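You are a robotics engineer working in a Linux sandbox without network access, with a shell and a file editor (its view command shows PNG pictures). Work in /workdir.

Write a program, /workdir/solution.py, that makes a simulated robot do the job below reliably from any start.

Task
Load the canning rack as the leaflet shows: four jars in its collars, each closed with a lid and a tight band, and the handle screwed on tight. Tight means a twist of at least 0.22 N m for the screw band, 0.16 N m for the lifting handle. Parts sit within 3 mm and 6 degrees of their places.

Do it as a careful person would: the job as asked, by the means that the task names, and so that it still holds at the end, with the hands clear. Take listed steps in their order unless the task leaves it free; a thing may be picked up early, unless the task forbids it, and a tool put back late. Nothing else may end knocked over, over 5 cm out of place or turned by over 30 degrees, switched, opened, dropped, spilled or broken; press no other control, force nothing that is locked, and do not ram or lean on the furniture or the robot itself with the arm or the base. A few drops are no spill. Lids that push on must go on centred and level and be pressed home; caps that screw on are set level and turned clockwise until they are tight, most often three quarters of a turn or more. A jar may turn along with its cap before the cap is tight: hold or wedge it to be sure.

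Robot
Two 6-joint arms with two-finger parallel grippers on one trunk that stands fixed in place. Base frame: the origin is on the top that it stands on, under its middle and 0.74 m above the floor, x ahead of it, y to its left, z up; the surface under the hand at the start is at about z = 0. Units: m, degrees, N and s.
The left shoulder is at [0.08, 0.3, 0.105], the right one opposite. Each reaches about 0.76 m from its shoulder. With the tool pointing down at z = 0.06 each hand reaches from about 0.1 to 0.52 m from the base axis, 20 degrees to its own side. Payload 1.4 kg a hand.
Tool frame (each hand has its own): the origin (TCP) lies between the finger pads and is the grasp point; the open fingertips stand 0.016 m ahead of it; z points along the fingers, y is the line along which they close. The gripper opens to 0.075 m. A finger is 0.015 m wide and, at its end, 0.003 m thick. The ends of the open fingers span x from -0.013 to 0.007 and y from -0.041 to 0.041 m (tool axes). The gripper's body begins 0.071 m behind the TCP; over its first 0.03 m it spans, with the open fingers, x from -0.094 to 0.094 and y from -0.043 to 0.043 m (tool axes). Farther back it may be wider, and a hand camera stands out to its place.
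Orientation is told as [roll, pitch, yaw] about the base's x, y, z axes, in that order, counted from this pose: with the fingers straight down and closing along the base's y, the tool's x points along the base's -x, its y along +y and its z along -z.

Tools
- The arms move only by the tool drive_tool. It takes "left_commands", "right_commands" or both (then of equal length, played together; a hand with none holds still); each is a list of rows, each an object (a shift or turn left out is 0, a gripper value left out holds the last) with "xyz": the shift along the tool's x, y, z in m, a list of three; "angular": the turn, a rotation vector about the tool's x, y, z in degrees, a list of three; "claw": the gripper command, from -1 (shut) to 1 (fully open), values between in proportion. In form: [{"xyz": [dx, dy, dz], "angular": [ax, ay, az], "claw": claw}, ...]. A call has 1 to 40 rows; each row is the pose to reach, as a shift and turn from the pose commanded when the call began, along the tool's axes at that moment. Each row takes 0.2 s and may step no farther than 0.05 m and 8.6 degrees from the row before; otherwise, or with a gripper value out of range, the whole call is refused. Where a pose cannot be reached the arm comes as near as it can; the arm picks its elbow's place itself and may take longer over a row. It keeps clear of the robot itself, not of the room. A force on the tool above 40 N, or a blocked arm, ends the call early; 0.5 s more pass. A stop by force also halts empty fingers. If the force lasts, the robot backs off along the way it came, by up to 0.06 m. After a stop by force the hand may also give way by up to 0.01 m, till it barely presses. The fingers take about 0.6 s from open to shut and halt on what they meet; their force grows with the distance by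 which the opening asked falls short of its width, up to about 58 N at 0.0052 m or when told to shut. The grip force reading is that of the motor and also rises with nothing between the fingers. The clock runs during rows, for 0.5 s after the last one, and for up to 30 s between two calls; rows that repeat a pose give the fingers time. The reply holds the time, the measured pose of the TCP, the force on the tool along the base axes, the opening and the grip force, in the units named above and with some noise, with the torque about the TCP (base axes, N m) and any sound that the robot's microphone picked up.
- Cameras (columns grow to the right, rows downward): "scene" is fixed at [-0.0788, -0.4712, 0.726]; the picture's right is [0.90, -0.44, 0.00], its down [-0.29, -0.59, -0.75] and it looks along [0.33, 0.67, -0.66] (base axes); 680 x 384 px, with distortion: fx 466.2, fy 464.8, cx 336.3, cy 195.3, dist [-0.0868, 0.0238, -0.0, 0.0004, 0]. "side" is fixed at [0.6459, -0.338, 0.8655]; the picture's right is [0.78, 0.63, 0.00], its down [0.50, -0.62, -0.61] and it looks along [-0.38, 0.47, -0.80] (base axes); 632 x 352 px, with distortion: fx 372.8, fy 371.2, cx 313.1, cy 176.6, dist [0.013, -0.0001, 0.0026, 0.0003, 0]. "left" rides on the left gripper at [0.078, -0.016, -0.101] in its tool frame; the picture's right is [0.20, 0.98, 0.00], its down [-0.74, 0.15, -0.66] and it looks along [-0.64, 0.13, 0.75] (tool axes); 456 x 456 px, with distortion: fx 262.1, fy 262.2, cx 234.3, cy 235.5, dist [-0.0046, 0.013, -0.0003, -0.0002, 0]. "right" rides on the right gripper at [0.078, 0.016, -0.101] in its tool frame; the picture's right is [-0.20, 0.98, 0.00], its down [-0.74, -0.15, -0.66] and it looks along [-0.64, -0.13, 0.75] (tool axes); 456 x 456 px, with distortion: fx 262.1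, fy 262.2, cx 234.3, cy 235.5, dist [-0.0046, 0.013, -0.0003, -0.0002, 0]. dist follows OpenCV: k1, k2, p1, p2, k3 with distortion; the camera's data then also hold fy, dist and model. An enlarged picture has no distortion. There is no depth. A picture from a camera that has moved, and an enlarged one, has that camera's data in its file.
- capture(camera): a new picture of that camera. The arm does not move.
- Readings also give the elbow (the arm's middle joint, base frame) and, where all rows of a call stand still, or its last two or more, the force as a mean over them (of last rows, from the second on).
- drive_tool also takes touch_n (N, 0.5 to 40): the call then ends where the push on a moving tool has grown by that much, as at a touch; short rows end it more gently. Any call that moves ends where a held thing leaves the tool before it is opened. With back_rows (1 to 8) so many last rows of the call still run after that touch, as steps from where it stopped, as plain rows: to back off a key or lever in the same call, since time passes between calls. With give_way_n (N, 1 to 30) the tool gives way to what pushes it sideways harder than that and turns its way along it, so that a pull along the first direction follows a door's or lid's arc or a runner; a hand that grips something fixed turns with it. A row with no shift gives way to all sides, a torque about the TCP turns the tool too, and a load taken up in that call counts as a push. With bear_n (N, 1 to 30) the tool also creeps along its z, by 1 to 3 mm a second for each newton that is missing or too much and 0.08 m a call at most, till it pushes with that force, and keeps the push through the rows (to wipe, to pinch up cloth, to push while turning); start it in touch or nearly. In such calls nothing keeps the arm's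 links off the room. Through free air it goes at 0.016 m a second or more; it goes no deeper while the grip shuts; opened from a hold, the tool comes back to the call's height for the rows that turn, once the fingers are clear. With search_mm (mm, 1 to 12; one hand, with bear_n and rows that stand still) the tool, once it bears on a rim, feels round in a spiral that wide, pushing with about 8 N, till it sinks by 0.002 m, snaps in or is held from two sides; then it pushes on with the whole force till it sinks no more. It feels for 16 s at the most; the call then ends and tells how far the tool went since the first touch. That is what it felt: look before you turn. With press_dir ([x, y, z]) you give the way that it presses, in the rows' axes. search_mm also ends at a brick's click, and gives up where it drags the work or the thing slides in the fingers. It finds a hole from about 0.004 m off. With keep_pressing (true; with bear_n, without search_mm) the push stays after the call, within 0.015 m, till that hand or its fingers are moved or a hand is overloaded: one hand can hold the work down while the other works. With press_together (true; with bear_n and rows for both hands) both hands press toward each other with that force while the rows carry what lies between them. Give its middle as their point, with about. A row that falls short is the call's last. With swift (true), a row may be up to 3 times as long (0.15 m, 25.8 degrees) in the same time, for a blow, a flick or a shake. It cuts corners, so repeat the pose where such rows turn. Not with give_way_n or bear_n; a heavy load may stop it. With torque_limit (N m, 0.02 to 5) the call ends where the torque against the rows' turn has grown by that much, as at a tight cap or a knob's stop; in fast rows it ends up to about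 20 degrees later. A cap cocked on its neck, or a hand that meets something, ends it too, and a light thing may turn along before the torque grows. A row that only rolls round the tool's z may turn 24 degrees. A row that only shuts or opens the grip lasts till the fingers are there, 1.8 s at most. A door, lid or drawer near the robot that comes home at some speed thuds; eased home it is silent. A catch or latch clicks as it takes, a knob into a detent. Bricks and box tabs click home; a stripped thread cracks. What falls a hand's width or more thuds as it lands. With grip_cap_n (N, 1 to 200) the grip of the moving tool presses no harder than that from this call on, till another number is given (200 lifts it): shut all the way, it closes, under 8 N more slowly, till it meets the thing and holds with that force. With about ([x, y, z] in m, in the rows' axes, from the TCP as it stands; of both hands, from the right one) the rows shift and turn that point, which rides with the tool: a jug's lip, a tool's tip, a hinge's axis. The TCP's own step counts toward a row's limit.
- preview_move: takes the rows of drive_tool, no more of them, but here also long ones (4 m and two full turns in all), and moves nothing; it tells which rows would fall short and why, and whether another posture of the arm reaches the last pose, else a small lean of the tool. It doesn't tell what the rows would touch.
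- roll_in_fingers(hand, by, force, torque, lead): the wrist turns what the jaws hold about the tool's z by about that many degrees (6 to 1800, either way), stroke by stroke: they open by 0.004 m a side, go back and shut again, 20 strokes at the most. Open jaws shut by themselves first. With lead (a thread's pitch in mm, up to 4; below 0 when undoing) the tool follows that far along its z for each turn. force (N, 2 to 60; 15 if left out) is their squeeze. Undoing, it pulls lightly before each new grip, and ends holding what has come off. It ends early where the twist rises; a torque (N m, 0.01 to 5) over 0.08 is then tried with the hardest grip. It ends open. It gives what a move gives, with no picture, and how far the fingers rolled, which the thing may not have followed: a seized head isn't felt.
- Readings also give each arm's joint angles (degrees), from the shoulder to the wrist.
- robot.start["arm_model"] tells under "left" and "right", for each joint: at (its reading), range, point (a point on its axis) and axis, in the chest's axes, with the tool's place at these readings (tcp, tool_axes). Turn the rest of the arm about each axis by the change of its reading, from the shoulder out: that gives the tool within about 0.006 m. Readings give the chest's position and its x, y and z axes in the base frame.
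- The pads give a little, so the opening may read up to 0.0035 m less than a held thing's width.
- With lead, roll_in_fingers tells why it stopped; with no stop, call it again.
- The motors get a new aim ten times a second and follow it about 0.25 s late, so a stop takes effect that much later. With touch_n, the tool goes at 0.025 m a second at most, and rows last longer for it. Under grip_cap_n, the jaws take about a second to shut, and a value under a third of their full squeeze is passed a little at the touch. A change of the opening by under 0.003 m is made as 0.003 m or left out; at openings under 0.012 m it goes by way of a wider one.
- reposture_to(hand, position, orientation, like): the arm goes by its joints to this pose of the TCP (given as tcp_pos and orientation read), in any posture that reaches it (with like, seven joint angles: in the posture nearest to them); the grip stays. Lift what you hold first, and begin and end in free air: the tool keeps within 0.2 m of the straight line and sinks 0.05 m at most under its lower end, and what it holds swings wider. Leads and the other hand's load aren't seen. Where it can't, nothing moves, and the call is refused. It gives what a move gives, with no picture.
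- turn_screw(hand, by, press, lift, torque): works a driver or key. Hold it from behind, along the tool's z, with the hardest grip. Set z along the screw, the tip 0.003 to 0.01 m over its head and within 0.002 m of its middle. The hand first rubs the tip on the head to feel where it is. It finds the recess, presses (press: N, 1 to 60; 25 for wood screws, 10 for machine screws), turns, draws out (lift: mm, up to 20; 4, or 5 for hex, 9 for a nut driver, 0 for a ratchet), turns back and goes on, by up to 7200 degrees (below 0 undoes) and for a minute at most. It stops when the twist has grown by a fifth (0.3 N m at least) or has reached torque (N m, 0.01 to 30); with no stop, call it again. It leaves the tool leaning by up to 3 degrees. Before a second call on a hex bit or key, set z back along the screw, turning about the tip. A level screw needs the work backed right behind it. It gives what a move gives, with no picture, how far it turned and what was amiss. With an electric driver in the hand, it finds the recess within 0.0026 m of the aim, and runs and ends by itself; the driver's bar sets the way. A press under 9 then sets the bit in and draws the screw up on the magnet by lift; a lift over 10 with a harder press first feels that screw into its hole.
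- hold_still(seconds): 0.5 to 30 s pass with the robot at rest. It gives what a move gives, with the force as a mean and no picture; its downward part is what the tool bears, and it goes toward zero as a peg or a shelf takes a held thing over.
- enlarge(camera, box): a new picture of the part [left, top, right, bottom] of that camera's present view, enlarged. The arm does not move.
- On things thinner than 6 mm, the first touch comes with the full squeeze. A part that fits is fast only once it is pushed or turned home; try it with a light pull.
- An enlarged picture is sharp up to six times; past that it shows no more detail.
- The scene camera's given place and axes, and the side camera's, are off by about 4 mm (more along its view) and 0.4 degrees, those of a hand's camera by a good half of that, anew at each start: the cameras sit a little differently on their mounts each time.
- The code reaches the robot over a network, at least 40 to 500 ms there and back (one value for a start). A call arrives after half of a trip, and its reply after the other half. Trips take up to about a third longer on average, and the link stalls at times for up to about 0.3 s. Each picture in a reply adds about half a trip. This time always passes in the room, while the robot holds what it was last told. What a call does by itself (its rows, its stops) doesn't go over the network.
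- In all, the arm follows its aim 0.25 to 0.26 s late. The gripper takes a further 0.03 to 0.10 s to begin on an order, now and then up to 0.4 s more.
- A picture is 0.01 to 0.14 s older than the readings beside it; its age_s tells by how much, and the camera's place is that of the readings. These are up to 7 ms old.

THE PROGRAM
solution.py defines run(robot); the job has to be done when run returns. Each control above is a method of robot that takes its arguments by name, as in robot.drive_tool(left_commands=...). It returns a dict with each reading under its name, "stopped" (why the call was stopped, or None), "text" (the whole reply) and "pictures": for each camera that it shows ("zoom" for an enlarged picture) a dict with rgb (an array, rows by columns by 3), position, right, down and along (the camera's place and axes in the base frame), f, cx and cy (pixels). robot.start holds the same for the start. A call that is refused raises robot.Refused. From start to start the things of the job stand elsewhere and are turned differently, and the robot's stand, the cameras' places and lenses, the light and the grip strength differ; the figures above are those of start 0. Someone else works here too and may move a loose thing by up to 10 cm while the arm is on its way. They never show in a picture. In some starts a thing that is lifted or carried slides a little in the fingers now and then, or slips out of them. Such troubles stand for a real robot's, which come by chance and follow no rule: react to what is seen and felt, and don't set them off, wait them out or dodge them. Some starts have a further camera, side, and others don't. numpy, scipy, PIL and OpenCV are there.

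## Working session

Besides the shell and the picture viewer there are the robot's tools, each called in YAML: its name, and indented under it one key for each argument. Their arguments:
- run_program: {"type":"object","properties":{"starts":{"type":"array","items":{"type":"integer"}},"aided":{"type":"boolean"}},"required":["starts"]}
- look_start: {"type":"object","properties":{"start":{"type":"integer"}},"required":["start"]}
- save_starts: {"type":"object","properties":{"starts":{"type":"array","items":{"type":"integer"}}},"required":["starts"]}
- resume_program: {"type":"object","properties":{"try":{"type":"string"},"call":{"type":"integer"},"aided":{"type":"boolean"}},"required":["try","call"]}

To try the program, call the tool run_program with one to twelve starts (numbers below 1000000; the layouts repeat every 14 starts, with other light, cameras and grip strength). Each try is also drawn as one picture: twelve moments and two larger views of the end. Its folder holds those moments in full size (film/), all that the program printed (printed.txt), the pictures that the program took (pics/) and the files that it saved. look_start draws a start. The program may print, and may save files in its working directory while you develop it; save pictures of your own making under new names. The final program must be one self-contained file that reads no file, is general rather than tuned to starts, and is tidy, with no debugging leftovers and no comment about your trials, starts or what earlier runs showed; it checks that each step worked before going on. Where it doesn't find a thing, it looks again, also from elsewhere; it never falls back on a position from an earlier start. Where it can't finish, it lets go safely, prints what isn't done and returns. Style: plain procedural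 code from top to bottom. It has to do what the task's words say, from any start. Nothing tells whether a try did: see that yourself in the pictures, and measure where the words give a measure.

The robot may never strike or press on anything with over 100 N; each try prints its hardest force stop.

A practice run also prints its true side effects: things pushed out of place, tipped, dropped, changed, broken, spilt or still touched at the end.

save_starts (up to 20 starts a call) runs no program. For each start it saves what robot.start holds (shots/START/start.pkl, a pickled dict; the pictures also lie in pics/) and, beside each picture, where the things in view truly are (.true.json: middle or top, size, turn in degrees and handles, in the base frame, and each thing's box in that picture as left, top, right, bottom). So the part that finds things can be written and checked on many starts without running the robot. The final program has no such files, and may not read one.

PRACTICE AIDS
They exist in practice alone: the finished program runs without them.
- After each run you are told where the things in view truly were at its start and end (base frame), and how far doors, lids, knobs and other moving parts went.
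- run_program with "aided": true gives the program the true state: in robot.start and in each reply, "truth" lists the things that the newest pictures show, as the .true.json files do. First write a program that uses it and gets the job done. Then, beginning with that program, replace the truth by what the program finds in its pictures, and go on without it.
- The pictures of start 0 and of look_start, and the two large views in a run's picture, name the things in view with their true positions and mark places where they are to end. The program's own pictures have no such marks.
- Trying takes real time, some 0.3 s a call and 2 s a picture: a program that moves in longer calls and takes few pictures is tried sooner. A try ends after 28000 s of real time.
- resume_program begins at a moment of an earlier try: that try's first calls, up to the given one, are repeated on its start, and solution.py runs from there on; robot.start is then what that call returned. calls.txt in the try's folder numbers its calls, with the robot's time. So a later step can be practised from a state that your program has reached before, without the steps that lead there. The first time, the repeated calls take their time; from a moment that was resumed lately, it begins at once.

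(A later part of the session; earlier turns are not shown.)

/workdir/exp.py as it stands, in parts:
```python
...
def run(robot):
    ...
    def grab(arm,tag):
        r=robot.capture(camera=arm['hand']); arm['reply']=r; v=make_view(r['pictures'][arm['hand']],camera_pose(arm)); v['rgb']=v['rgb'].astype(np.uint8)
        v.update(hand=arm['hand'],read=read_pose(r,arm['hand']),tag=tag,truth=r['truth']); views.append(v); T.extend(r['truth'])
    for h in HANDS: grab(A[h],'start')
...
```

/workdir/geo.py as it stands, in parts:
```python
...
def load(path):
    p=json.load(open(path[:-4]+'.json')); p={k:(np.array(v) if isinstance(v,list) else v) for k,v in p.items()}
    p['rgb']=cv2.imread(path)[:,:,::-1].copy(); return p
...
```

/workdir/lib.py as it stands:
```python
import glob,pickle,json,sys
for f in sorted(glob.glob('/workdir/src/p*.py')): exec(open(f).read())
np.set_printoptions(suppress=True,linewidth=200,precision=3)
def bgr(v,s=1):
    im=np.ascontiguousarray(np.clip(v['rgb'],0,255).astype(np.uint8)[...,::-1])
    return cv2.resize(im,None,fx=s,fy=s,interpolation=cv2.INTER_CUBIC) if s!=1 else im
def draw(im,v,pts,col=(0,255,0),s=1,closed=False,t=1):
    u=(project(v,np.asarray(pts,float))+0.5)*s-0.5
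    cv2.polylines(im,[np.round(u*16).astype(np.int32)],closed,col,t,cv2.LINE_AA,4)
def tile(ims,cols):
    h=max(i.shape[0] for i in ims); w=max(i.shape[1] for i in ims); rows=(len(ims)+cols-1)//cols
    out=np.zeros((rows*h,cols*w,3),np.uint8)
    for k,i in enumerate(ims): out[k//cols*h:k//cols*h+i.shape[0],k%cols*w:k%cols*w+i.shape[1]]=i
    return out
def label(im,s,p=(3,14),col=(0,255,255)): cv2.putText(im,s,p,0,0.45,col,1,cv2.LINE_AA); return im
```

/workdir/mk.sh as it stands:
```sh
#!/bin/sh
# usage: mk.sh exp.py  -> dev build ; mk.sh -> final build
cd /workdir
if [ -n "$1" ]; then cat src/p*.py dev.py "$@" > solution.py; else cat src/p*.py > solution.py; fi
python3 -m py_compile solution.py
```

run_program:
  starts: [98,99,100,101,102,103,104,105,106,107,108,109]
  aided: true

```text
start 98: the program crashed; ended at 0 s after 1 calls; force stops 0; side effects: none; picture: runs/026_start98/film.png
truly, at the start (base frame, m): canning rack middle [0.3, 0.2, 0.012], turned -90.0 degrees; currant jelly jar middle [0.072, 0.461, 0.032], turned -176.0 degrees; sealing lid middle [0.221, 0.529, 0.026], turned -92.0 degrees; currant jelly jar middle [0.366, 0.544, 0.032], turned 24.0 degrees; sealing lid middle [0.218, 0.445, 0.026], turned -92.0 degrees; currant jelly jar middle [0.303, 0.015, 0.032], turned -83.0 degrees; sealing lid middle [0.28, -0.097, 0.026], turned -90.0 degrees; currant jelly jar middle [0.383, -0.093, 0.032], turned -93.0 degrees; sealing lid middle [0.28, -0.181, 0.026], turned -90.0 degrees; lifting handle middle [0.474, 0.146, 0.012], turned 7.0 degrees; screw band middle [0.435, 0.324, 0.007], turned 177.0 degrees; screw band middle [0.171, 0.342, 0.007], turned 177.0 degrees; screw band middle [0.103, 0.089, 0.007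], turned 105.0 degrees; screw band middle [0.538, -0.026, 0.007], turned 17.0 degrees; enamel canning pot middle [0.585, -0.3, 0.083], turned -90.0 degrees; canning leaflet middle [0.62, 0.317, 0.133], turned -84.0 degrees
truly, at the end (base frame, m): canning rack middle [0.3, 0.2, 0.012], turned -90.0 degrees; currant jelly jar middle [0.072, 0.461, 0.032], turned -176.0 degrees; sealing lid middle [0.221, 0.529, 0.026], turned -92.0 degrees; currant jelly jar middle [0.366, 0.544, 0.032], turned 24.0 degrees; sealing lid middle [0.218, 0.445, 0.026], turned -92.0 degrees; currant jelly jar middle [0.303, 0.015, 0.032], turned -83.0 degrees; sealing lid middle [0.28, -0.097, 0.026], turned -90.0 degrees; currant jelly jar middle [0.383, -0.093, 0.032], turned -93.0 degrees; sealing lid middle [0.28, -0.181, 0.026], turned -90.0 degrees; lifting handle middle [0.474, 0.146, 0.012], turned 7.0 degrees; screw band middle [0.435, 0.324, 0.007], turned 177.0 degrees; screw band middle [0.171, 0.342, 0.007], turned 177.0 degrees; screw band middle [0.103, 0.089, 0.007], turned 105.0 degrees; screw band middle [0.538, -0.026, 0.007], turned 17.0 degrees; enamel canning pot middle [0.585, -0.3, 0.083], turned -90.0 degrees; canning leaflet middle [0.62, 0.317, 0.133], turned -84.0 degrees
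Traceback (most recent call last):
  File "solution.py", line 544, in run
    for h in HANDS: grab(A[h],'start')
                    ~~~~^^^^^^^^^^^^^^
  File "solution.py", line 542, in grab
    r=robot.capture(camera=arm['hand']); arm['reply']=r; v=make_view(r['pictures'][arm['hand']],camera_pose(arm)); v['rgb']=v['rgb'].astype(np.uint8)
                                                                                                ~~~~~~~~~~~^^^^^
  File "solution.py", line 414, in camera_pose
    return compose(tcp_pose(arm), camera_mount(arm["hand"], arm["errors"]))
                   ~~~~~~~~^^^^^
  File "solution.py", line 339, in tcp_pose
    return true_pose(arm["hand"], arm["errors"], read_pose(arm["reply"], arm["hand"]))
                                                 ~~~~~~~~~^^^^^^^^^^^^^^^^^^^^^^^^^^^
  File "solution.py", line 141, in read_pose
    angles = Rotation.from_euler("xyz", reply[hand + "_orientation"], degrees=True)
                                        ~~~~~^^^^^^^^^^^^^^^^^^^^^^^
KeyError: 'left_orientation'

start 99: the program crashed; ended at 0 s after 1 calls; force stops 0; side effects: none; picture: runs/026_start99/film.png
truly, at the start (base frame, m): canning rack middle [0.297, 0.204, 0.012], turned -90.0 degrees; currant jelly jar middle [0.152, 0.36, 0.032], turned -1.0 degrees; sealing lid middle [0.134, 0.548, 0.026], turned -56.0 degrees; currant jelly jar middle [0.39, 0.492, 0.032], turned 164.0 degrees; sealing lid middle [0.181, 0.478, 0.026], turned -56.0 degrees; currant jelly jar middle [0.146, -0.17, 0.032], turned -65.0 degrees; sealing lid middle [0.353, 0.002, 0.026], turned -92.0 degrees; currant jelly jar middle [0.122, 0.14, 0.032], turned -29.0 degrees; sealing lid middle [0.35, -0.082, 0.026], turned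 -92.0 degrees; lifting handle middle [0.42, -0.265, 0.012], turned -64.0 degrees; screw band middle [0.399, 0.36, 0.007], turned -80.0 degrees; screw band middle [0.47, 0.179, 0.007], turned -17.0 degrees; screw band middle [0.181, 0.009, 0.007], turned 22.0 degrees; screw band middle [0.367, -0.195, 0.007], turned -83.0 degrees; enamel canning pot middle [0.589, -0.309, 0.083], turned -89.0 degrees; canning leaflet middle [0.637, 0.185, 0.133], turned -90.0 degrees
truly, at the end (base frame, m): canning rack middle [0.297, 0.204, 0.012], turned -90.0 degrees; currant jelly jar middle [0.152, 0.36, 0.032], turned -1.0 degrees; sealing lid middle [0.134, 0.548, 0.026], turned -56.0 degrees; currant jelly jar middle [0.39, 0.492, 0.032], turned 164.0 degrees; sealing lid middle [0.181, 0.478, 0.026], turned -56.0 degrees; currant jelly jar middle [0.146, -0.17, 0.032], turned -65.0 degrees; sealing lid middle [0.353, 0.002, 0.026], turned -92.0 degrees; currant jelly jar middle [0.122, 0.14, 0.032], turned -29.0 degrees; sealing lid middle [0.35, -0.082, 0.026], turned -92.0 degrees; lifting handle middle [0.42, -0.265, 0.012], turned -64.0 degrees; screw band middle [0.399, 0.36, 0.007], turned -80.0 degrees; screw band middle [0.47, 0.179, 0.007], turned -17.0 degrees; screw band middle [0.181, 0.009, 0.007], turned 22.0 degrees; screw band middle [0.367, -0.195, 0.007], turned -83.0 degrees; enamel canning pot middle [0.589, -0.309, 0.083], turned -89.0 degrees; canning leaflet middle [0.637, 0.185, 0.133], turned -90.0 degrees
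Traceback (most recent call last):
  File "solution.py", line 544, in run
    for h in HANDS: grab(A[h],'start')
                    ~~~~^^^^^^^^^^^^^^
  File "solution.py", line 542, in grab
    r=robot.capture(camera=arm['hand']); arm['reply']=r; v=make_view(r['pictures'][arm['hand']],camera_pose(arm)); v['rgb']=v['rgb'].astype(np.uint8)
                                                                                                ~~~~~~~~~~~^^^^^
  File "solution.py", line 414, in camera_pose
    return compose(tcp_pose(arm), camera_mount(arm["hand"], arm["errors"]))
                   ~~~~~~~~^^^^^
  File "solution.py", line 339, in tcp_pose
    return true_pose(arm["hand"], arm["errors"], read_pose(arm["reply"], arm["hand"]))
                                                 ~~~~~~~~~^^^^^^^^^^^^^^^^^^^^^^^^^^^
  File "solution.py", line 141, in read_pose
    angles = Rotation.from_euler("xyz", reply[hand + "_orientation"], degrees=True)
                                        ~~~~~^^^^^^^^^^^^^^^^^^^^^^^
KeyError: 'left_orientation'

start 100: the program crashed; ended at 1 s after 1 calls; force stops 0; side effects: none; picture: runs/026_start100/film.png
truly, at the start (base frame, m): canning rack middle [0.191, -0.145, 0.012], turned -167.0 degrees; currant jelly jar middle [0.104, 0.011, 0.032], turned -24.0 degrees; sealing lid middle [0.25, 0.094, 0.026], turned -88.0 degrees; currant jelly jar middle [0.361, 0.169, 0.032], turned 163.0 degrees; sealing lid middle [0.252, 0.01, 0.026], turned -88.0 degrees; currant jelly jar middle [0.339, -0.217, 0.032], turned 105.0 degrees; sealing lid middle [0.281, -0.464, 0.026], turned -79.0 degrees; currant jelly jar middle [0.132, -0.449, 0.032], turned 130.0 degrees; sealing lid middle [0.298, -0.547, 0.026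], turned -79.0 degrees; lifting handle middle [0.337, -0.157, 0.012], turned -110.0 degrees; screw band middle [0.442, -0.103, 0.007], turned -102.0 degrees; screw band middle [0.452, 0.056, 0.007], turned -34.0 degrees; screw band middle [0.345, -0.348, 0.007], turned 8.0 degrees; screw band middle [0.461, -0.503, 0.007], turned 36.0 degrees; handle stand middle [0.44, -0.365, 0.011], turned -90.0 degrees; stoneware crock middle [0.585, 0.3, 0.076], turned -90.0 degrees
truly, at the end (base frame, m): canning rack middle [0.191, -0.145, 0.012], turned -167.0 degrees; currant jelly jar middle [0.104, 0.011, 0.032], turned -24.0 degrees; sealing lid middle [0.25, 0.094, 0.026], turned -88.0 degrees; currant jelly jar middle [0.361, 0.169, 0.032], turned 163.0 degrees; sealing lid middle [0.252, 0.01, 0.026], turned -88.0 degrees; currant jelly jar middle [0.339, -0.217, 0.032], turned 105.0 degrees; sealing lid middle [0.281, -0.464, 0.026], turned -79.0 degrees; currant jelly jar middle [0.132, -0.449, 0.032], turned 130.0 degrees; sealing lid middle [0.298, -0.547, 0.026], turned -79.0 degrees; lifting handle middle [0.337, -0.157, 0.012], turned -110.0 degrees; screw band middle [0.442, -0.103, 0.007], turned -102.0 degrees; screw band middle [0.452, 0.056, 0.007], turned -34.0 degrees; screw band middle [0.345, -0.348, 0.007], turned 8.0 degrees; screw band middle [0.461, -0.503, 0.007], turned 36.0 degrees; handle stand middle [0.44, -0.365, 0.011], turned -90.0 degrees; stoneware crock middle [0.585, 0.3, 0.076], turned -90.0 degrees
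Traceback (most recent call last):
  File "solution.py", line 544, in run
    for h in HANDS: grab(A[h],'start')
                    ~~~~^^^^^^^^^^^^^^
  File "solution.py", line 542, in grab
    r=robot.capture(camera=arm['hand']); arm['reply']=r; v=make_view(r['pictures'][arm['hand']],camera_pose(arm)); v['rgb']=v['rgb'].astype(np.uint8)
                                                                                                ~~~~~~~~~~~^^^^^
  File "solution.py", line 414, in camera_pose
    return compose(tcp_pose(arm), camera_mount(arm["hand"], arm["errors"]))
                   ~~~~~~~~^^^^^
  File "solution.py", line 339, in tcp_pose
    return true_pose(arm["hand"], arm["errors"], read_pose(arm["reply"], arm["hand"]))
                                                 ~~~~~~~~~^^^^^^^^^^^^^^^^^^^^^^^^^^^
  File "solution.py", line 141, in read_pose
    angles = Rotation.from_euler("xyz", reply[hand + "_orientation"], degrees=True)
                                        ~~~~~^^^^^^^^^^^^^^^^^^^^^^^
KeyError: 'left_orientation'

start 101: the program crashed; ended at 1 s after 1 calls; force stops 0; side effects: none; picture: runs/026_start101/film.png
truly, at the start (base frame, m): canning rack middle [0.252, 0.244, 0.012], turned -99.0 degrees; currant jelly jar middle [0.379, 0.49, 0.032], turned 96.0 degrees; sealing lid middle [0.298, 0.616, 0.026], turned -100.0 degrees; currant jelly jar middle [0.433, 0.371, 0.032], turned 42.0 degrees; sealing lid middle [0.284, 0.534, 0.026], turned -100.0 degrees; currant jelly jar middle [0.251, 0.07, 0.032], turned -21.0 degrees; sealing lid middle [0.289, -0.037, 0.026], turned -102.0 degrees; currant jelly jar middle [0.416, -0.001, 0.032], turned 117.0 degrees; sealing lid middle [0.272, -0.119, 0.026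], turned -102.0 degrees; lifting handle middle [0.471, 0.271, 0.012], turned 113.0 degrees; screw band middle [0.47, 0.543, 0.007], turned -98.0 degrees; screw band middle [0.266, 0.442, 0.007], turned -2.0 degrees; screw band middle [0.145, 0.022, 0.007], turned -173.0 degrees; screw band middle [0.35, -0.217, 0.007], turned -132.0 degrees; lid stand middle [0.291, 0.575, 0.012], turned -100.0 degrees; enamel canning pot middle [0.585, -0.25, 0.083], turned -90.0 degrees
truly, at the end (base frame, m): canning rack middle [0.252, 0.244, 0.012], turned -99.0 degrees; currant jelly jar middle [0.379, 0.49, 0.032], turned 96.0 degrees; sealing lid middle [0.298, 0.616, 0.026], turned -100.0 degrees; currant jelly jar middle [0.433, 0.371, 0.032], turned 42.0 degrees; sealing lid middle [0.284, 0.534, 0.026], turned -100.0 degrees; currant jelly jar middle [0.251, 0.07, 0.032], turned -21.0 degrees; sealing lid middle [0.289, -0.037, 0.026], turned -102.0 degrees; currant jelly jar middle [0.416, -0.001, 0.032], turned 117.0 degrees; sealing lid middle [0.272, -0.119, 0.026], turned -102.0 degrees; lifting handle middle [0.471, 0.271, 0.012], turned 113.0 degrees; screw band middle [0.47, 0.543, 0.007], turned -98.0 degrees; screw band middle [0.266, 0.442, 0.007], turned -2.0 degrees; screw band middle [0.145, 0.022, 0.007], turned -173.0 degrees; screw band middle [0.35, -0.217, 0.007], turned -132.0 degrees; lid stand middle [0.291, 0.575, 0.012], turned -100.0 degrees; enamel canning pot middle [0.585, -0.25, 0.083], turned -90.0 degrees
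Traceback (most recent call last):
  File "solution.py", line 544, in run
    for h in HANDS: grab(A[h],'start')
                    ~~~~^^^^^^^^^^^^^^
  File "solution.py", line 542, in grab
    r=robot.capture(camera=arm['hand']); arm['reply']=r; v=make_view(r['pictures'][arm['hand']],camera_pose(arm)); v['rgb']=v['rgb'].astype(np.uint8)
                                                                                                ~~~~~~~~~~~^^^^^
  File "solution.py", line 414, in camera_pose
    return compose(tcp_pose(arm), camera_mount(arm["hand"], arm["errors"]))
                   ~~~~~~~~^^^^^
  File "solution.py", line 339, in tcp_pose
    return true_pose(arm["hand"], arm["errors"], read_pose(arm["reply"], arm["hand"]))
                                                 ~~~~~~~~~^^^^^^^^^^^^^^^^^^^^^^^^^^^
  File "solution.py", line 141, in read_pose
    angles = Rotation.from_euler("xyz", reply[hand + "_orientation"], degrees=True)
                                        ~~~~~^^^^^^^^^^^^^^^^^^^^^^^
KeyError: 'left_orientation'

start 102: the program crashed; ended at 1 s after 1 calls; force stops 0; side effects: none; picture: runs/026_start102/film.png
truly, at the start (base frame, m): canning rack middle [0.328, 0.231, 0.012], turned -4.0 degrees; currant jelly jar middle [0.124, 0.168, 0.032], turned 58.0 degrees; sealing lid middle [0.3, 0.453, 0.026], turned -98.0 degrees; currant jelly jar middle [0.183, 0.374, 0.032], turned 57.0 degrees; sealing lid middle [0.288, 0.37, 0.026], turned -98.0 degrees; currant jelly jar middle [0.083, -0.061, 0.032], turned 176.0 degrees; sealing lid middle [0.273, -0.08, 0.026], turned -115.0 degrees; currant jelly jar middle [0.398, -0.165, 0.032], turned 87.0 degrees; sealing lid middle [0.238, -0.157, 0.026], turned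 -115.0 degrees; lifting handle middle [0.146, -0.182, 0.012], turned 178.0 degrees; screw band middle [0.07, 0.466, 0.007], turned -37.0 degrees; screw band middle [0.421, 0.467, 0.007], turned 97.0 degrees; screw band middle [0.207, 0.044, 0.007], turned -105.0 degrees; screw band middle [0.55, -0.085, 0.007], turned 163.0 degrees; lid stand middle [0.294, 0.412, 0.012], turned -98.0 degrees; enamel canning pot middle [0.585, -0.3, 0.083], turned -90.0 degrees
truly, at the end (base frame, m): canning rack middle [0.328, 0.231, 0.012], turned -4.0 degrees; currant jelly jar middle [0.124, 0.168, 0.032], turned 58.0 degrees; sealing lid middle [0.3, 0.453, 0.026], turned -98.0 degrees; currant jelly jar middle [0.183, 0.374, 0.032], turned 57.0 degrees; sealing lid middle [0.288, 0.37, 0.026], turned -98.0 degrees; currant jelly jar middle [0.083, -0.061, 0.032], turned 176.0 degrees; sealing lid middle [0.273, -0.08, 0.026], turned -115.0 degrees; currant jelly jar middle [0.398, -0.165, 0.032], turned 87.0 degrees; sealing lid middle [0.238, -0.157, 0.026], turned -115.0 degrees; lifting handle middle [0.146, -0.182, 0.012], turned 178.0 degrees; screw band middle [0.07, 0.466, 0.007], turned -37.0 degrees; screw band middle [0.421, 0.467, 0.007], turned 97.0 degrees; screw band middle [0.207, 0.044, 0.007], turned -105.0 degrees; screw band middle [0.55, -0.085, 0.007], turned 163.0 degrees; lid stand middle [0.294, 0.412, 0.012], turned -98.0 degrees; enamel canning pot middle [0.585, -0.3, 0.083], turned -90.0 degrees
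Traceback (most recent call last):
  File "solution.py", line 544, in run
    for h in HANDS: grab(A[h],'start')
                    ~~~~^^^^^^^^^^^^^^
  File "solution.py", line 542, in grab
    r=robot.capture(camera=arm['hand']); arm['reply']=r; v=make_view(r['pictures'][arm['hand']],camera_pose(arm)); v['rgb']=v['rgb'].astype(np.uint8)
                                                                                                ~~~~~~~~~~~^^^^^
  File "solution.py", line 414, in camera_pose
    return compose(tcp_pose(arm), camera_mount(arm["hand"], arm["errors"]))
                   ~~~~~~~~^^^^^
  File "solution.py", line 339, in tcp_pose
    return true_pose(arm["hand"], arm["errors"], read_pose(arm["reply"], arm["hand"]))
                                                 ~~~~~~~~~^^^^^^^^^^^^^^^^^^^^^^^^^^^
  File "solution.py", line 141, in read_pose
    angles = Rotation.from_euler("xyz", reply[hand + "_orientation"], degrees=True)
                                        ~~~~~^^^^^^^^^^^^^^^^^^^^^^^
KeyError: 'left_orientation'

start 103: the program crashed; ended at 0 s after 1 calls; force stops 0; side effects: none; picture: runs/026_start103/film.png
truly, at the start (base frame, m): canning rack middle [0.175, -0.079, 0.012], turned 25.0 degrees; currant jelly jar middle [0.062, 0.083, 0.032], turned -6.0 degrees; sealing lid middle [0.165, 0.169, 0.026], turned -105.0 degrees; currant jelly jar middle [0.357, 0.127, 0.032], turned 105.0 degrees; sealing lid middle [0.143, 0.088, 0.026], turned -105.0 degrees; currant jelly jar middle [0.238, -0.282, 0.032], turned 121.0 degrees; sealing lid middle [0.275, -0.368, 0.026], turned -90.0 degrees; currant jelly jar middle [0.341, -0.156, 0.032], turned 92.0 degrees; sealing lid middle [0.275, -0.452, 0.026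], turned -90.0 degrees; lifting handle middle [0.388, -0.289, 0.017], turned 32.0 degrees; screw band middle [0.467, 0.02, 0.007], turned -21.0 degrees; screw band middle [0.431, 0.214, 0.007], turned -93.0 degrees; screw band middle [0.362, -0.478, 0.007], turned 34.0 degrees; screw band middle [0.139, -0.419, 0.007], turned -26.0 degrees; handle stand middle [0.378, -0.251, 0.011], turned -104.0 degrees; lid stand middle [0.275, -0.41, 0.012], turned -90.0 degrees
truly, at the end (base frame, m): canning rack middle [0.175, -0.079, 0.012], turned 25.0 degrees; currant jelly jar middle [0.062, 0.083, 0.032], turned -6.0 degrees; sealing lid middle [0.165, 0.169, 0.026], turned -105.0 degrees; currant jelly jar middle [0.357, 0.127, 0.032], turned 105.0 degrees; sealing lid middle [0.143, 0.088, 0.026], turned -105.0 degrees; currant jelly jar middle [0.238, -0.282, 0.032], turned 121.0 degrees; sealing lid middle [0.275, -0.368, 0.026], turned -90.0 degrees; currant jelly jar middle [0.341, -0.156, 0.032], turned 92.0 degrees; sealing lid middle [0.275, -0.452, 0.026], turned -90.0 degrees; lifting handle middle [0.388, -0.289, 0.017], turned 32.0 degrees; screw band middle [0.467, 0.02, 0.007], turned -21.0 degrees; screw band middle [0.431, 0.214, 0.007], turned -93.0 degrees; screw band middle [0.362, -0.478, 0.007], turned 34.0 degrees; screw band middle [0.139, -0.419, 0.007], turned -26.0 degrees; handle stand middle [0.378, -0.251, 0.011], turned -104.0 degrees; lid stand middle [0.275, -0.41, 0.012], turned -90.0 degrees
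Traceback (most recent call last):
  File "solution.py", line 544, in run
    for h in HANDS: grab(A[h],'start')
                    ~~~~^^^^^^^^^^^^^^
  File "solution.py", line 542, in grab
    r=robot.capture(camera=arm['hand']); arm['reply']=r; v=make_view(r['pictures'][arm['hand']],camera_pose(arm)); v['rgb']=v['rgb'].astype(np.uint8)
                                                                                                ~~~~~~~~~~~^^^^^
  File "solution.py", line 414, in camera_pose
    return compose(tcp_pose(arm), camera_mount(arm["hand"], arm["errors"]))
                   ~~~~~~~~^^^^^
  File "solution.py", line 339, in tcp_pose
    return true_pose(arm["hand"], arm["errors"], read_pose(arm["reply"], arm["hand"]))
                                                 ~~~~~~~~~^^^^^^^^^^^^^^^^^^^^^^^^^^^
  File "solution.py", line 141, in read_pose
    angles = Rotation.from_euler("xyz", reply[hand + "_orientation"], degrees=True)
                                        ~~~~~^^^^^^^^^^^^^^^^^^^^^^^
KeyError: 'left_orientation'

start 104: the program crashed; ended at 0 s after 1 calls; force stops 0; side effects: none; picture: runs/026_start104/film.png
truly, at the start (base frame, m): canning rack middle [0.347, 0.112, 0.012], turned -89.0 degrees; currant jelly jar middle [0.203, 0.251, 0.032], turned 93.0 degrees; sealing lid middle [0.247, 0.426, 0.026], turned -80.0 degrees; currant jelly jar middle [0.122, 0.082, 0.032], turned 41.0 degrees; sealing lid middle [0.261, 0.343, 0.026], turned -80.0 degrees; currant jelly jar middle [0.139, -0.058, 0.032], turned -115.0 degrees; sealing lid middle [0.278, -0.165, 0.026], turned -102.0 degrees; currant jelly jar middle [0.215, 0.038, 0.032], turned -93.0 degrees; sealing lid middle [0.261, -0.247, 0.026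], turned -102.0 degrees; lifting handle middle [0.457, -0.243, 0.012], turned -3.0 degrees; screw band middle [0.16, 0.548, 0.007], turned -120.0 degrees; screw band middle [0.352, 0.347, 0.007], turned 60.0 degrees; screw band middle [0.403, -0.163, 0.007], turned -52.0 degrees; screw band middle [0.065, -0.166, 0.007], turned 0.0 degrees; lid stand middle [0.27, -0.206, 0.012], turned -102.0 degrees; handle stand middle [0.44, -0.065, 0.011], turned -90.0 degrees
truly, at the end (base frame, m): canning rack middle [0.347, 0.112, 0.012], turned -89.0 degrees; currant jelly jar middle [0.203, 0.251, 0.032], turned 93.0 degrees; sealing lid middle [0.247, 0.426, 0.026], turned -80.0 degrees; currant jelly jar middle [0.122, 0.082, 0.032], turned 41.0 degrees; sealing lid middle [0.261, 0.343, 0.026], turned -80.0 degrees; currant jelly jar middle [0.139, -0.058, 0.032], turned -115.0 degrees; sealing lid middle [0.278, -0.165, 0.026], turned -102.0 degrees; currant jelly jar middle [0.215, 0.038, 0.032], turned -93.0 degrees; sealing lid middle [0.261, -0.247, 0.026], turned -102.0 degrees; lifting handle middle [0.457, -0.243, 0.012], turned -3.0 degrees; screw band middle [0.16, 0.548, 0.007], turned -120.0 degrees; screw band middle [0.352, 0.347, 0.007], turned 60.0 degrees; screw band middle [0.403, -0.163, 0.007], turned -52.0 degrees; screw band middle [0.065, -0.166, 0.007], turned 0.0 degrees; lid stand middle [0.27, -0.206, 0.012], turned -102.0 degrees; handle stand middle [0.44, -0.065, 0.011], turned -90.0 degrees
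Traceback (most recent call last):
  File "solution.py", line 544, in run
    for h in HANDS: grab(A[h],'start')
                    ~~~~^^^^^^^^^^^^^^
  File "solution.py", line 542, in grab
    r=robot.capture(camera=arm['hand']); arm['reply']=r; v=make_view(r['pictures'][arm['hand']],camera_pose(arm)); v['rgb']=v['rgb'].astype(np.uint8)
                                                                                                ~~~~~~~~~~~^^^^^
  File "solution.py", line 414, in camera_pose
    return compose(tcp_pose(arm), camera_mount(arm["hand"], arm["errors"]))
                   ~~~~~~~~^^^^^
  File "solution.py", line 339, in tcp_pose
    return true_pose(arm["hand"], arm["errors"], read_pose(arm["reply"], arm["hand"]))
                                                 ~~~~~~~~~^^^^^^^^^^^^^^^^^^^^^^^^^^^
  File "solution.py", line 141, in read_pose
    angles = Rotation.from_euler("xyz", reply[hand + "_orientation"], degrees=True)
                                        ~~~~~^^^^^^^^^^^^^^^^^^^^^^^
KeyError: 'left_orientation'

start 105: the program crashed; ended at 0 s after 1 calls; force stops 0; side effects: none; picture: runs/026_start105/film.png
truly, at the start (base frame, m): canning rack middle [0.315, 0.121, 0.012], turned -91.0 degrees; currant jelly jar middle [0.3, 0.281, 0.032], turned -11.0 degrees; sealing lid middle [0.267, 0.481, 0.026], turned -85.0 degrees; currant jelly jar middle [0.391, 0.355, 0.032], turned 49.0 degrees; sealing lid middle [0.274, 0.397, 0.026], turned -85.0 degrees; currant jelly jar middle [0.133, 0.189, 0.032], turned 107.0 degrees; sealing lid middle [0.316, -0.213, 0.026], turned -113.0 degrees; currant jelly jar middle [0.46, 0.023, 0.032], turned -144.0 degrees; sealing lid middle [0.283, -0.291, 0.026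], turned -113.0 degrees; lifting handle middle [0.179, -0.195, 0.012], turned -137.0 degrees; screw band middle [0.382, 0.471, 0.007], turned -113.0 degrees; screw band middle [0.172, 0.313, 0.007], turned 96.0 degrees; screw band middle [0.346, -0.058, 0.007], turned -89.0 degrees; screw band middle [0.46, -0.152, 0.007], turned -4.0 degrees; lid stand middle [0.299, -0.252, 0.012], turned -113.0 degrees; enamel canning pot middle [0.585, -0.4, 0.083], turned -90.0 degrees
truly, at the end (base frame, m): canning rack middle [0.315, 0.121, 0.012], turned -91.0 degrees; currant jelly jar middle [0.3, 0.281, 0.032], turned -11.0 degrees; sealing lid middle [0.267, 0.481, 0.026], turned -85.0 degrees; currant jelly jar middle [0.391, 0.355, 0.032], turned 49.0 degrees; sealing lid middle [0.274, 0.397, 0.026], turned -85.0 degrees; currant jelly jar middle [0.133, 0.189, 0.032], turned 107.0 degrees; sealing lid middle [0.316, -0.213, 0.026], turned -113.0 degrees; currant jelly jar middle [0.46, 0.023, 0.032], turned -144.0 degrees; sealing lid middle [0.283, -0.291, 0.026], turned -113.0 degrees; lifting handle middle [0.179, -0.195, 0.012], turned -137.0 degrees; screw band middle [0.382, 0.471, 0.007], turned -113.0 degrees; screw band middle [0.172, 0.313, 0.007], turned 96.0 degrees; screw band middle [0.346, -0.058, 0.007], turned -89.0 degrees; screw band middle [0.46, -0.152, 0.007], turned -4.0 degrees; lid stand middle [0.299, -0.252, 0.012], turned -113.0 degrees; enamel canning pot middle [0.585, -0.4, 0.083], turned -90.0 degrees
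Traceback (most recent call last):
  File "solution.py", line 544, in run
    for h in HANDS: grab(A[h],'start')
                    ~~~~^^^^^^^^^^^^^^
  File "solution.py", line 542, in grab
    r=robot.capture(camera=arm['hand']); arm['reply']=r; v=make_view(r['pictures'][arm['hand']],camera_pose(arm)); v['rgb']=v['rgb'].astype(np.uint8)
                                                                                                ~~~~~~~~~~~^^^^^
  File "solution.py", line 414, in camera_pose
    return compose(tcp_pose(arm), camera_mount(arm["hand"], arm["errors"]))
                   ~~~~~~~~^^^^^
  File "solution.py", line 339, in tcp_pose
    return true_pose(arm["hand"], arm["errors"], read_pose(arm["reply"], arm["hand"]))
                                                 ~~~~~~~~~^^^^^^^^^^^^^^^^^^^^^^^^^^^
  File "solution.py", line 141, in read_pose
    angles = Rotation.from_euler("xyz", reply[hand + "_orientation"], degrees=True)
                                        ~~~~~^^^^^^^^^^^^^^^^^^^^^^^
KeyError: 'left_orientation'

start 106: the program crashed; ended at 0 s after 1 calls; force stops 0; side effects: none; picture: runs/026_start106/film.png
truly, at the start (base frame, m): canning rack middle [0.234, 0.078, 0.012], turned -111.0 degrees; currant jelly jar middle [0.414, 0.221, 0.032], turned -172.0 degrees; sealing lid middle [0.287, 0.495, 0.026], turned -108.0 degrees; currant jelly jar middle [0.164, 0.241, 0.032], turned 177.0 degrees; sealing lid middle [0.261, 0.415, 0.026], turned -108.0 degrees; currant jelly jar middle [0.154, -0.176, 0.032], turned 20.0 degrees; sealing lid middle [0.257, -0.099, 0.026], turned -89.0 degrees; currant jelly jar middle [0.466, 0.064, 0.032], turned -70.0 degrees; lifting handle middle [0.37, -0.17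, 0.012], turned 60.0 degrees; screw band middle [0.271, 0.281, 0.007], turned -109.0 degrees; screw band middle [0.358, 0.329, 0.007], turned -5.0 degrees; screw band middle [0.498, -0.209, 0.007], turned 125.0 degrees; screw band middle [0.35, -0.235, 0.007], turned 131.0 degrees; enamel canning pot middle [0.585, -0.4, 0.083], turned -90.0 degrees; lid stand middle [0.274, 0.455, 0.012], turned -108.0 degrees; handle stand middle [0.478, -0.106, 0.011], turned -103.0 degrees
truly, at the end (base frame, m): canning rack middle [0.234, 0.078, 0.012], turned -111.0 degrees; currant jelly jar middle [0.414, 0.221, 0.032], turned -172.0 degrees; sealing lid middle [0.287, 0.495, 0.026], turned -108.0 degrees; currant jelly jar middle [0.164, 0.241, 0.032], turned 177.0 degrees; sealing lid middle [0.261, 0.415, 0.026], turned -108.0 degrees; currant jelly jar middle [0.154, -0.176, 0.032], turned 20.0 degrees; sealing lid middle [0.257, -0.099, 0.026], turned -89.0 degrees; currant jelly jar middle [0.466, 0.064, 0.032], turned -70.0 degrees; lifting handle middle [0.37, -0.17, 0.012], turned 60.0 degrees; screw band middle [0.271, 0.281, 0.007], turned -109.0 degrees; screw band middle [0.358, 0.329, 0.007], turned -5.0 degrees; screw band middle [0.498, -0.209, 0.007], turned 125.0 degrees; screw band middle [0.35, -0.235, 0.007], turned 131.0 degrees; enamel canning pot middle [0.585, -0.4, 0.083], turned -90.0 degrees; lid stand middle [0.274, 0.455, 0.012], turned -108.0 degrees; handle stand middle [0.478, -0.106, 0.011], turned -103.0 degrees
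Traceback (most recent call last):
  File "solution.py", line 544, in run
    for h in HANDS: grab(A[h],'start')
                    ~~~~^^^^^^^^^^^^^^
  File "solution.py", line 542, in grab
    r=robot.capture(camera=arm['hand']); arm['reply']=r; v=make_view(r['pictures'][arm['hand']],camera_pose(arm)); v['rgb']=v['rgb'].astype(np.uint8)
                                                                                                ~~~~~~~~~~~^^^^^
  File "solution.py", line 414, in camera_pose
    return compose(tcp_pose(arm), camera_mount(arm["hand"], arm["errors"]))
                   ~~~~~~~~^^^^^
  File "solution.py", line 339, in tcp_pose
    return true_pose(arm["hand"], arm["errors"], read_pose(arm["reply"], arm["hand"]))
                                                 ~~~~~~~~~^^^^^^^^^^^^^^^^^^^^^^^^^^^
  File "solution.py", line 141, in read_pose
    angles = Rotation.from_euler("xyz", reply[hand + "_orientation"], degrees=True)
                                        ~~~~~^^^^^^^^^^^^^^^^^^^^^^^
KeyError: 'left_orientation'

start 107: the program crashed; ended at 1 s after 1 calls; force stops 0; side effects: none; picture: runs/026_start107/film.png
truly, at the start (base frame, m): canning rack middle [0.289, 0.293, 0.012], turned 96.0 degrees; currant jelly jar middle [0.064, 0.44, 0.032], turned 97.0 degrees; sealing lid middle [0.225, 0.556, 0.026], turned -109.0 degrees; currant jelly jar middle [0.362, 0.475, 0.032], turned -163.0 degrees; sealing lid middle [0.198, 0.476, 0.026], turned -109.0 degrees; currant jelly jar middle [0.251, 0.144, 0.032], turned 96.0 degrees; sealing lid middle [0.263, 0.057, 0.026], turned -96.0 degrees; currant jelly jar middle [0.44, 0.177, 0.032], turned 59.0 degrees; sealing lid middle [0.254, -0.027, 0.026],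 turned -96.0 degrees; lifting handle middle [0.427, 0.272, 0.012], turned -162.0 degrees; screw band middle [0.362, 0.711, 0.007], turned 137.0 degrees; screw band middle [0.372, 0.582, 0.007], turned 122.0 degrees; screw band middle [0.385, -0.018, 0.007], turned 129.0 degrees; screw band middle [0.138, 0.205, 0.007], turned 33.0 degrees; enamel canning pot middle [0.585, -0.25, 0.083], turned -90.0 degrees; canning leaflet middle [0.629, 0.292, 0.133], turned -89.0 degrees
truly, at the end (base frame, m): canning rack middle [0.289, 0.293, 0.012], turned 96.0 degrees; currant jelly jar middle [0.064, 0.44, 0.032], turned 97.0 degrees; sealing lid middle [0.225, 0.556, 0.026], turned -109.0 degrees; currant jelly jar middle [0.362, 0.475, 0.032], turned -163.0 degrees; sealing lid middle [0.198, 0.476, 0.026], turned -109.0 degrees; currant jelly jar middle [0.251, 0.144, 0.032], turned 96.0 degrees; sealing lid middle [0.263, 0.057, 0.026], turned -96.0 degrees; currant jelly jar middle [0.44, 0.177, 0.032], turned 59.0 degrees; sealing lid middle [0.254, -0.027, 0.026], turned -96.0 degrees; lifting handle middle [0.427, 0.272, 0.012], turned -162.0 degrees; screw band middle [0.362, 0.711, 0.007], turned 137.0 degrees; screw band middle [0.372, 0.582, 0.007], turned 122.0 degrees; screw band middle [0.385, -0.018, 0.007], turned 129.0 degrees; screw band middle [0.138, 0.205, 0.007], turned 33.0 degrees; enamel canning pot middle [0.585, -0.25, 0.083], turned -90.0 degrees; canning leaflet middle [0.629, 0.292, 0.133], turned -89.0 degrees
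Traceback (most recent call last):
  File "solution.py", line 544, in run
    for h in HANDS: grab(A[h],'start')
                    ~~~~^^^^^^^^^^^^^^
  File "solution.py", line 542, in grab
    r=robot.capture(camera=arm['hand']); arm['reply']=r; v=make_view(r['pictures'][arm['hand']],camera_pose(arm)); v['rgb']=v['rgb'].astype(np.uint8)
                                                                                                ~~~~~~~~~~~^^^^^
  File "solution.py", line 414, in camera_pose
    return compose(tcp_pose(arm), camera_mount(arm["hand"], arm["errors"]))
                   ~~~~~~~~^^^^^
  File "solution.py", line 339, in tcp_pose
    return true_pose(arm["hand"], arm["errors"], read_pose(arm["reply"], arm["hand"]))
                                                 ~~~~~~~~~^^^^^^^^^^^^^^^^^^^^^^^^^^^
  File "solution.py", line 141, in read_pose
    angles = Rotation.from_euler("xyz", reply[hand + "_orientation"], degrees=True)
                                        ~~~~~^^^^^^^^^^^^^^^^^^^^^^^
KeyError: 'left_orientation'

start 108: the program crashed; ended at 1 s after 1 calls; force stops 0; side effects: none; picture: runs/026_start108/film.png
truly, at the start (base frame, m): canning rack middle [0.246, -0.21, 0.012], turned -154.0 degrees; currant jelly jar middle [0.448, -0.111, 0.032], turned -121.0 degrees; sealing lid middle [0.323, 0.091, 0.026], turned -112.0 degrees; currant jelly jar middle [0.167, 0.043, 0.032], turned 127.0 degrees; sealing lid middle [0.292, 0.013, 0.026], turned -112.0 degrees; currant jelly jar middle [0.308, -0.469, 0.032], turned 15.0 degrees; sealing lid middle [0.294, -0.571, 0.026], turned -95.0 degrees; currant jelly jar middle [0.205, -0.776, 0.032], turned 83.0 degrees; sealing lid middle [0.286, -0.654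, 0.026], turned -95.0 degrees; lifting handle middle [0.283, -0.756, 0.012], turned -111.0 degrees; screw band middle [0.076, -0.121, 0.007], turned -116.0 degrees; screw band middle [0.433, -0.312, 0.007], turned -27.0 degrees; screw band middle [0.131, -0.555, 0.007], turned 111.0 degrees; screw band middle [0.521, -0.59, 0.007], turned 15.0 degrees; handle stand middle [0.44, -0.465, 0.011], turned -90.0 degrees; stoneware crock middle [0.585, 0.2, 0.076], turned -90.0 degrees
truly, at the end (base frame, m): canning rack middle [0.246, -0.21, 0.012], turned -154.0 degrees; currant jelly jar middle [0.448, -0.111, 0.032], turned -121.0 degrees; sealing lid middle [0.323, 0.091, 0.026], turned -112.0 degrees; currant jelly jar middle [0.167, 0.043, 0.032], turned 127.0 degrees; sealing lid middle [0.292, 0.013, 0.026], turned -112.0 degrees; currant jelly jar middle [0.308, -0.469, 0.032], turned 15.0 degrees; sealing lid middle [0.294, -0.571, 0.026], turned -95.0 degrees; currant jelly jar middle [0.205, -0.776, 0.032], turned 83.0 degrees; sealing lid middle [0.286, -0.654, 0.026], turned -95.0 degrees; lifting handle middle [0.283, -0.756, 0.012], turned -111.0 degrees; screw band middle [0.076, -0.121, 0.007], turned -116.0 degrees; screw band middle [0.433, -0.312, 0.007], turned -27.0 degrees; screw band middle [0.131, -0.555, 0.007], turned 111.0 degrees; screw band middle [0.521, -0.59, 0.007], turned 15.0 degrees; handle stand middle [0.44, -0.465, 0.011], turned -90.0 degrees; stoneware crock middle [0.585, 0.2, 0.076], turned -90.0 degrees
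Traceback (most recent call last):
  File "solution.py", line 544, in run
    for h in HANDS: grab(A[h],'start')
                    ~~~~^^^^^^^^^^^^^^
  File "solution.py", line 542, in grab
    r=robot.capture(camera=arm['hand']); arm['reply']=r; v=make_view(r['pictures'][arm['hand']],camera_pose(arm)); v['rgb']=v['rgb'].astype(np.uint8)
                                                                                                ~~~~~~~~~~~^^^^^
  File "solution.py", line 414, in camera_pose
    return compose(tcp_pose(arm), camera_mount(arm["hand"], arm["errors"]))
                   ~~~~~~~~^^^^^
  File "solution.py", line 339, in tcp_pose
    return true_pose(arm["hand"], arm["errors"], read_pose(arm["reply"], arm["hand"]))
                                                 ~~~~~~~~~^^^^^^^^^^^^^^^^^^^^^^^^^^^
  File "solution.py", line 141, in read_pose
    angles = Rotation.from_euler("xyz", reply[hand + "_orientation"], degrees=True)
                                        ~~~~~^^^^^^^^^^^^^^^^^^^^^^^
KeyError: 'left_orientation'

start 109: the program crashed; ended at 1 s after 1 calls; force stops 0; side effects: none; picture: runs/026_start109/film.png
truly, at the start (base frame, m): canning rack middle [0.281, 0.201, 0.012], turned -80.0 degrees; currant jelly jar middle [0.302, 0.391, 0.032], turned -7.0 degrees; sealing lid middle [0.278, 0.575, 0.026], turned -88.0 degrees; currant jelly jar middle [0.51, 0.457, 0.032], turned 10.0 degrees; sealing lid middle [0.282, 0.491, 0.026], turned -88.0 degrees; currant jelly jar middle [0.438, -0.075, 0.032], turned -77.0 degrees; sealing lid middle [0.259, 0.04, 0.026], turned -78.0 degrees; currant jelly jar middle [0.455, 0.152, 0.032], turned 17.0 degrees; sealing lid middle [0.277, -0.042, 0.026], turned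 -78.0 degrees; lifting handle middle [0.427, 0.366, 0.012], turned 107.0 degrees; screw band middle [0.4, 0.516, 0.007], turned 71.0 degrees; screw band middle [0.126, 0.438, 0.007], turned 164.0 degrees; screw band middle [0.094, 0.05, 0.007], turned 121.0 degrees; screw band middle [0.313, -0.236, 0.007], turned 160.0 degrees; enamel canning pot middle [0.585, -0.3, 0.083], turned -90.0 degrees; canning leaflet middle [0.629, 0.135, 0.133], turned -95.0 degrees
truly, at the end (base frame, m): canning rack middle [0.281, 0.201, 0.012], turned -80.0 degrees; currant jelly jar middle [0.302, 0.391, 0.032], turned -7.0 degrees; sealing lid middle [0.278, 0.575, 0.026], turned -88.0 degrees; currant jelly jar middle [0.51, 0.457, 0.032], turned 10.0 degrees; sealing lid middle [0.282, 0.491, 0.026], turned -88.0 degrees; currant jelly jar middle [0.438, -0.075, 0.032], turned -77.0 degrees; sealing lid middle [0.259, 0.04, 0.026], turned -78.0 degrees; currant jelly jar middle [0.455, 0.152, 0.032], turned 17.0 degrees; sealing lid middle [0.277, -0.042, 0.026], turned -78.0 degrees; lifting handle middle [0.427, 0.366, 0.012], turned 107.0 degrees; screw band middle [0.4, 0.516, 0.007], turned 71.0 degrees; screw band middle [0.126, 0.438, 0.007], turned 164.0 degrees; screw band middle [0.094, 0.05, 0.007], turned 121.0 degrees; screw band middle [0.313, -0.236, 0.007], turned 160.0 degrees; enamel canning pot middle [0.585, -0.3, 0.083], turned -90.0 degrees; canning leaflet middle [0.629, 0.135, 0.133], turned -95.0 degrees
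Traceback (most recent call last):
  File "solution.py", line 544, in run
    for h in HANDS: grab(A[h],'start')
                    ~~~~^^^^^^^^^^^^^^
  File "solution.py", line 542, in grab
    r=robot.capture(camera=arm['hand']); arm['reply']=r; v=make_view(r['pictures'][arm['hand']],camera_pose(arm)); v['rgb']=v['rgb'].astype(np.uint8)
                                                                                                ~~~~~~~~~~~^^^^^
  File "solution.py", line 414, in camera_pose
    return compose(tcp_pose(arm), camera_mount(arm["hand"], arm["errors"]))
                   ~~~~~~~~^^^^^
  File "solution.py", line 339, in tcp_pose
    return true_pose(arm["hand"], arm["errors"], read_pose(arm["reply"], arm["hand"]))
                                                 ~~~~~~~~~^^^^^^^^^^^^^^^^^^^^^^^^^^^
  File "solution.py", line 141, in read_pose
    angles = Rotation.from_euler("xyz", reply[hand + "_orientation"], degrees=True)
                                        ~~~~~^^^^^^^^^^^^^^^^^^^^^^^
KeyError: 'left_orientation'
```

```bash
cd /workdir; rm -rf runs/026_*; sed -i "s/ arm\['reply'\]=r; v=make_view/ v=make_view/; s/read=read_pose(r,arm\['hand'\])/read=read_pose(arm['reply'],arm['hand'])/" exp.py; ./mk.sh exp.py
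```

```text
(no output)
```

run_program:
  starts: [110,111]
  aided: true

```text
start 110: the program ran to its end; ended at 94 s after 72 calls; force stops 0; side effects: none; picture: runs/027_start110/film.png
truly, at the start (base frame, m): canning rack middle [0.166, 0.121, 0.012], turned -164.0 degrees; currant jelly jar middle [0.475, 0.425, 0.032], turned 6.0 degrees; sealing lid middle [0.209, 0.377, 0.026], turned -75.0 degrees; currant jelly jar middle [0.336, 0.058, 0.032], turned 158.0 degrees; sealing lid middle [0.23, 0.296, 0.026], turned -75.0 degrees; currant jelly jar middle [0.308, -0.054, 0.032], turned -125.0 degrees; sealing lid middle [0.284, -0.186, 0.026], turned -85.0 degrees; currant jelly jar middle [0.118, -0.077, 0.032], turned -108.0 degrees; sealing lid middle [0.291, -0.27, 0.026], turned -85.0 degrees; lifting handle middle [0.396, -0.3, 0.012], turned -19.0 degrees; screw band middle [0.447, 0.254, 0.007], turned 0.0 degrees; screw band middle [0.335, 0.319, 0.007], turned -93.0 degrees; screw band middle [0.42, 0.096, 0.007], turned -102.0 degrees; screw band middle [0.201, -0.17, 0.007], turned 169.0 degrees; lid stand middle [0.287, -0.228, 0.012], turned -85.0 degrees; lid stand middle [0.219, 0.337, 0.012], turned -75.0 degrees
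truly, at the end (base frame, m): canning rack middle [0.189, 0.062, 0.012], turned -154.0 degrees; currant jelly jar middle [0.475, 0.425, 0.032], turned 6.0 degrees; sealing lid middle [0.209, 0.377, 0.026], turned -75.0 degrees; currant jelly jar middle [0.336, 0.058, 0.032], turned 158.0 degrees; sealing lid middle [0.23, 0.296, 0.026], turned -75.0 degrees; currant jelly jar middle [0.308, -0.054, 0.032], turned -125.0 degrees; sealing lid middle [0.284, -0.186, 0.026], turned -85.0 degrees; currant jelly jar middle [0.118, -0.077, 0.032], turned -108.0 degrees; sealing lid middle [0.291, -0.27, 0.026], turned -85.0 degrees; lifting handle middle [0.396, -0.3, 0.012], turned -19.0 degrees; screw band middle [0.447, 0.254, 0.007], turned 0.0 degrees; screw band middle [0.335, 0.319, 0.007], turned -93.0 degrees; screw band middle [0.42, 0.096, 0.007], turned -102.0 degrees; screw band middle [0.201, -0.17, 0.007], turned 169.0 degrees; lid stand middle [0.219, 0.337, 0.012], turned -75.0 degrees; handle stand middle [0.44, -0.065, 0.011], turned -90.0 degrees

start 111: the program ran to its end; ended at 111 s after 72 calls; force stops 0; side effects: none; picture: runs/027_start111/film.png
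truly, at the start (base frame, m): canning rack middle [0.286, 0.028, 0.012], turned -83.0 degrees; currant jelly jar middle [0.399, 0.19, 0.032], turned 34.0 degrees; sealing lid middle [0.32, 0.37, 0.026], turned -61.0 degrees; currant jelly jar middle [0.333, -0.175, 0.032], turned -171.0 degrees; sealing lid middle [0.36, 0.296, 0.026], turned -61.0 degrees; currant jelly jar middle [0.31, -0.47, 0.032], turned 0.0 degrees; sealing lid middle [0.253, -0.304, 0.026], turned -90.0 degrees; currant jelly jar middle [0.437, 0.07, 0.032], turned 55.0 degrees; sealing lid middle [0.253, -0.388, 0.026], turned -90.0 degrees; lifting handle middle [0.343, -0.305, 0.013], turned -106.0 degrees; screw band middle [0.517, 0.264, 0.007], turned -177.0 degrees; screw band middle [0.138, 0.141, 0.007], turned 13.0 degrees; screw band middle [0.099, -0.13, 0.007], turned 6.0 degrees; screw band middle [0.452, -0.055, 0.007], turned -61.0 degrees; lid stand middle [0.34, 0.333, 0.012], turned -61.0 degrees; handle stand middle [0.44, -0.165, 0.011], turned -90.0 degrees
truly, at the end (base frame, m): canning rack middle [0.286, 0.028, 0.012], turned -83.0 degrees; currant jelly jar middle [0.399, 0.19, 0.032], turned 34.0 degrees; sealing lid middle [0.32, 0.37, 0.026], turned -61.0 degrees; currant jelly jar middle [0.333, -0.175, 0.032], turned -171.0 degrees; sealing lid middle [0.36, 0.296, 0.026], turned -61.0 degrees; currant jelly jar middle [0.31, -0.47, 0.032], turned 0.0 degrees; sealing lid middle [0.253, -0.304, 0.026], turned -90.0 degrees; currant jelly jar middle [0.437, 0.07, 0.032], turned 55.0 degrees; sealing lid middle [0.253, -0.388, 0.026], turned -90.0 degrees; lifting handle middle [0.343, -0.305, 0.013], turned -106.0 degrees; screw band middle [0.517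, 0.264, 0.007], turned -177.0 degrees; screw band middle [0.138, 0.141, 0.007], turned 13.0 degrees; screw band middle [0.099, -0.13, 0.007], turned 6.0 degrees; screw band middle [0.452, -0.055, 0.007], turned -61.0 degrees; lid stand middle [0.34, 0.333, 0.012], turned -61.0 degrees; handle stand middle [0.44, -0.165, 0.011], turned -90.0 degrees
```

```bash
cd /workdir; cat runs/027_*/log.txt; cat > t19.py <<'EOF'
from lib import *
D=pickle.load(open(sys.argv[1],'rb'))
cv2.imwrite('tmp/a.png',tile([label(bgr(v,0.75),v['hand'][0]+v['tag']) for v in D['views']],5))
EOF
python3 t19.py runs/027_start110/survey.pkl
```

```text
errors [-8.8  -0.49  1.6   2.97 -3.51  0.1  -0.   -0.34] [31.49 66.06 -3.8   2.47 -0.35 -3.53] [ 0.11 -0.03  0.  ] [165.84 120.84   0.  ] 21.026460806623785
errors [-8.27  0.89 -0.12  0.27 -0.15  2.06 -0.78 -1.31] [-70.54  77.48   0.08   3.82  -0.73  -1.89] [0.07 0.   0.05] [165.88 120.8    0.  ] 0.8172326492631398
errors [-1.02  0.11  0.1  -1.29 -1.67 -1.22  0.28 -0.75] [-1.98  1.44 -0.66  0.63 -3.09 -3.1 ] [-0.09 -0.02  0.01] [286.07  27.95   0.  ] 0.5811228883231956
errors [-0.17  0.2   0.53 -0.73 -0.41  1.61 -0.49 -0.82] [-1.22 -1.14 -0.67  1.46 -2.61 -0.99] [ 0.04 -0.03  0.06] [286.08  27.96   0.  ] 0.45481926168432707
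```

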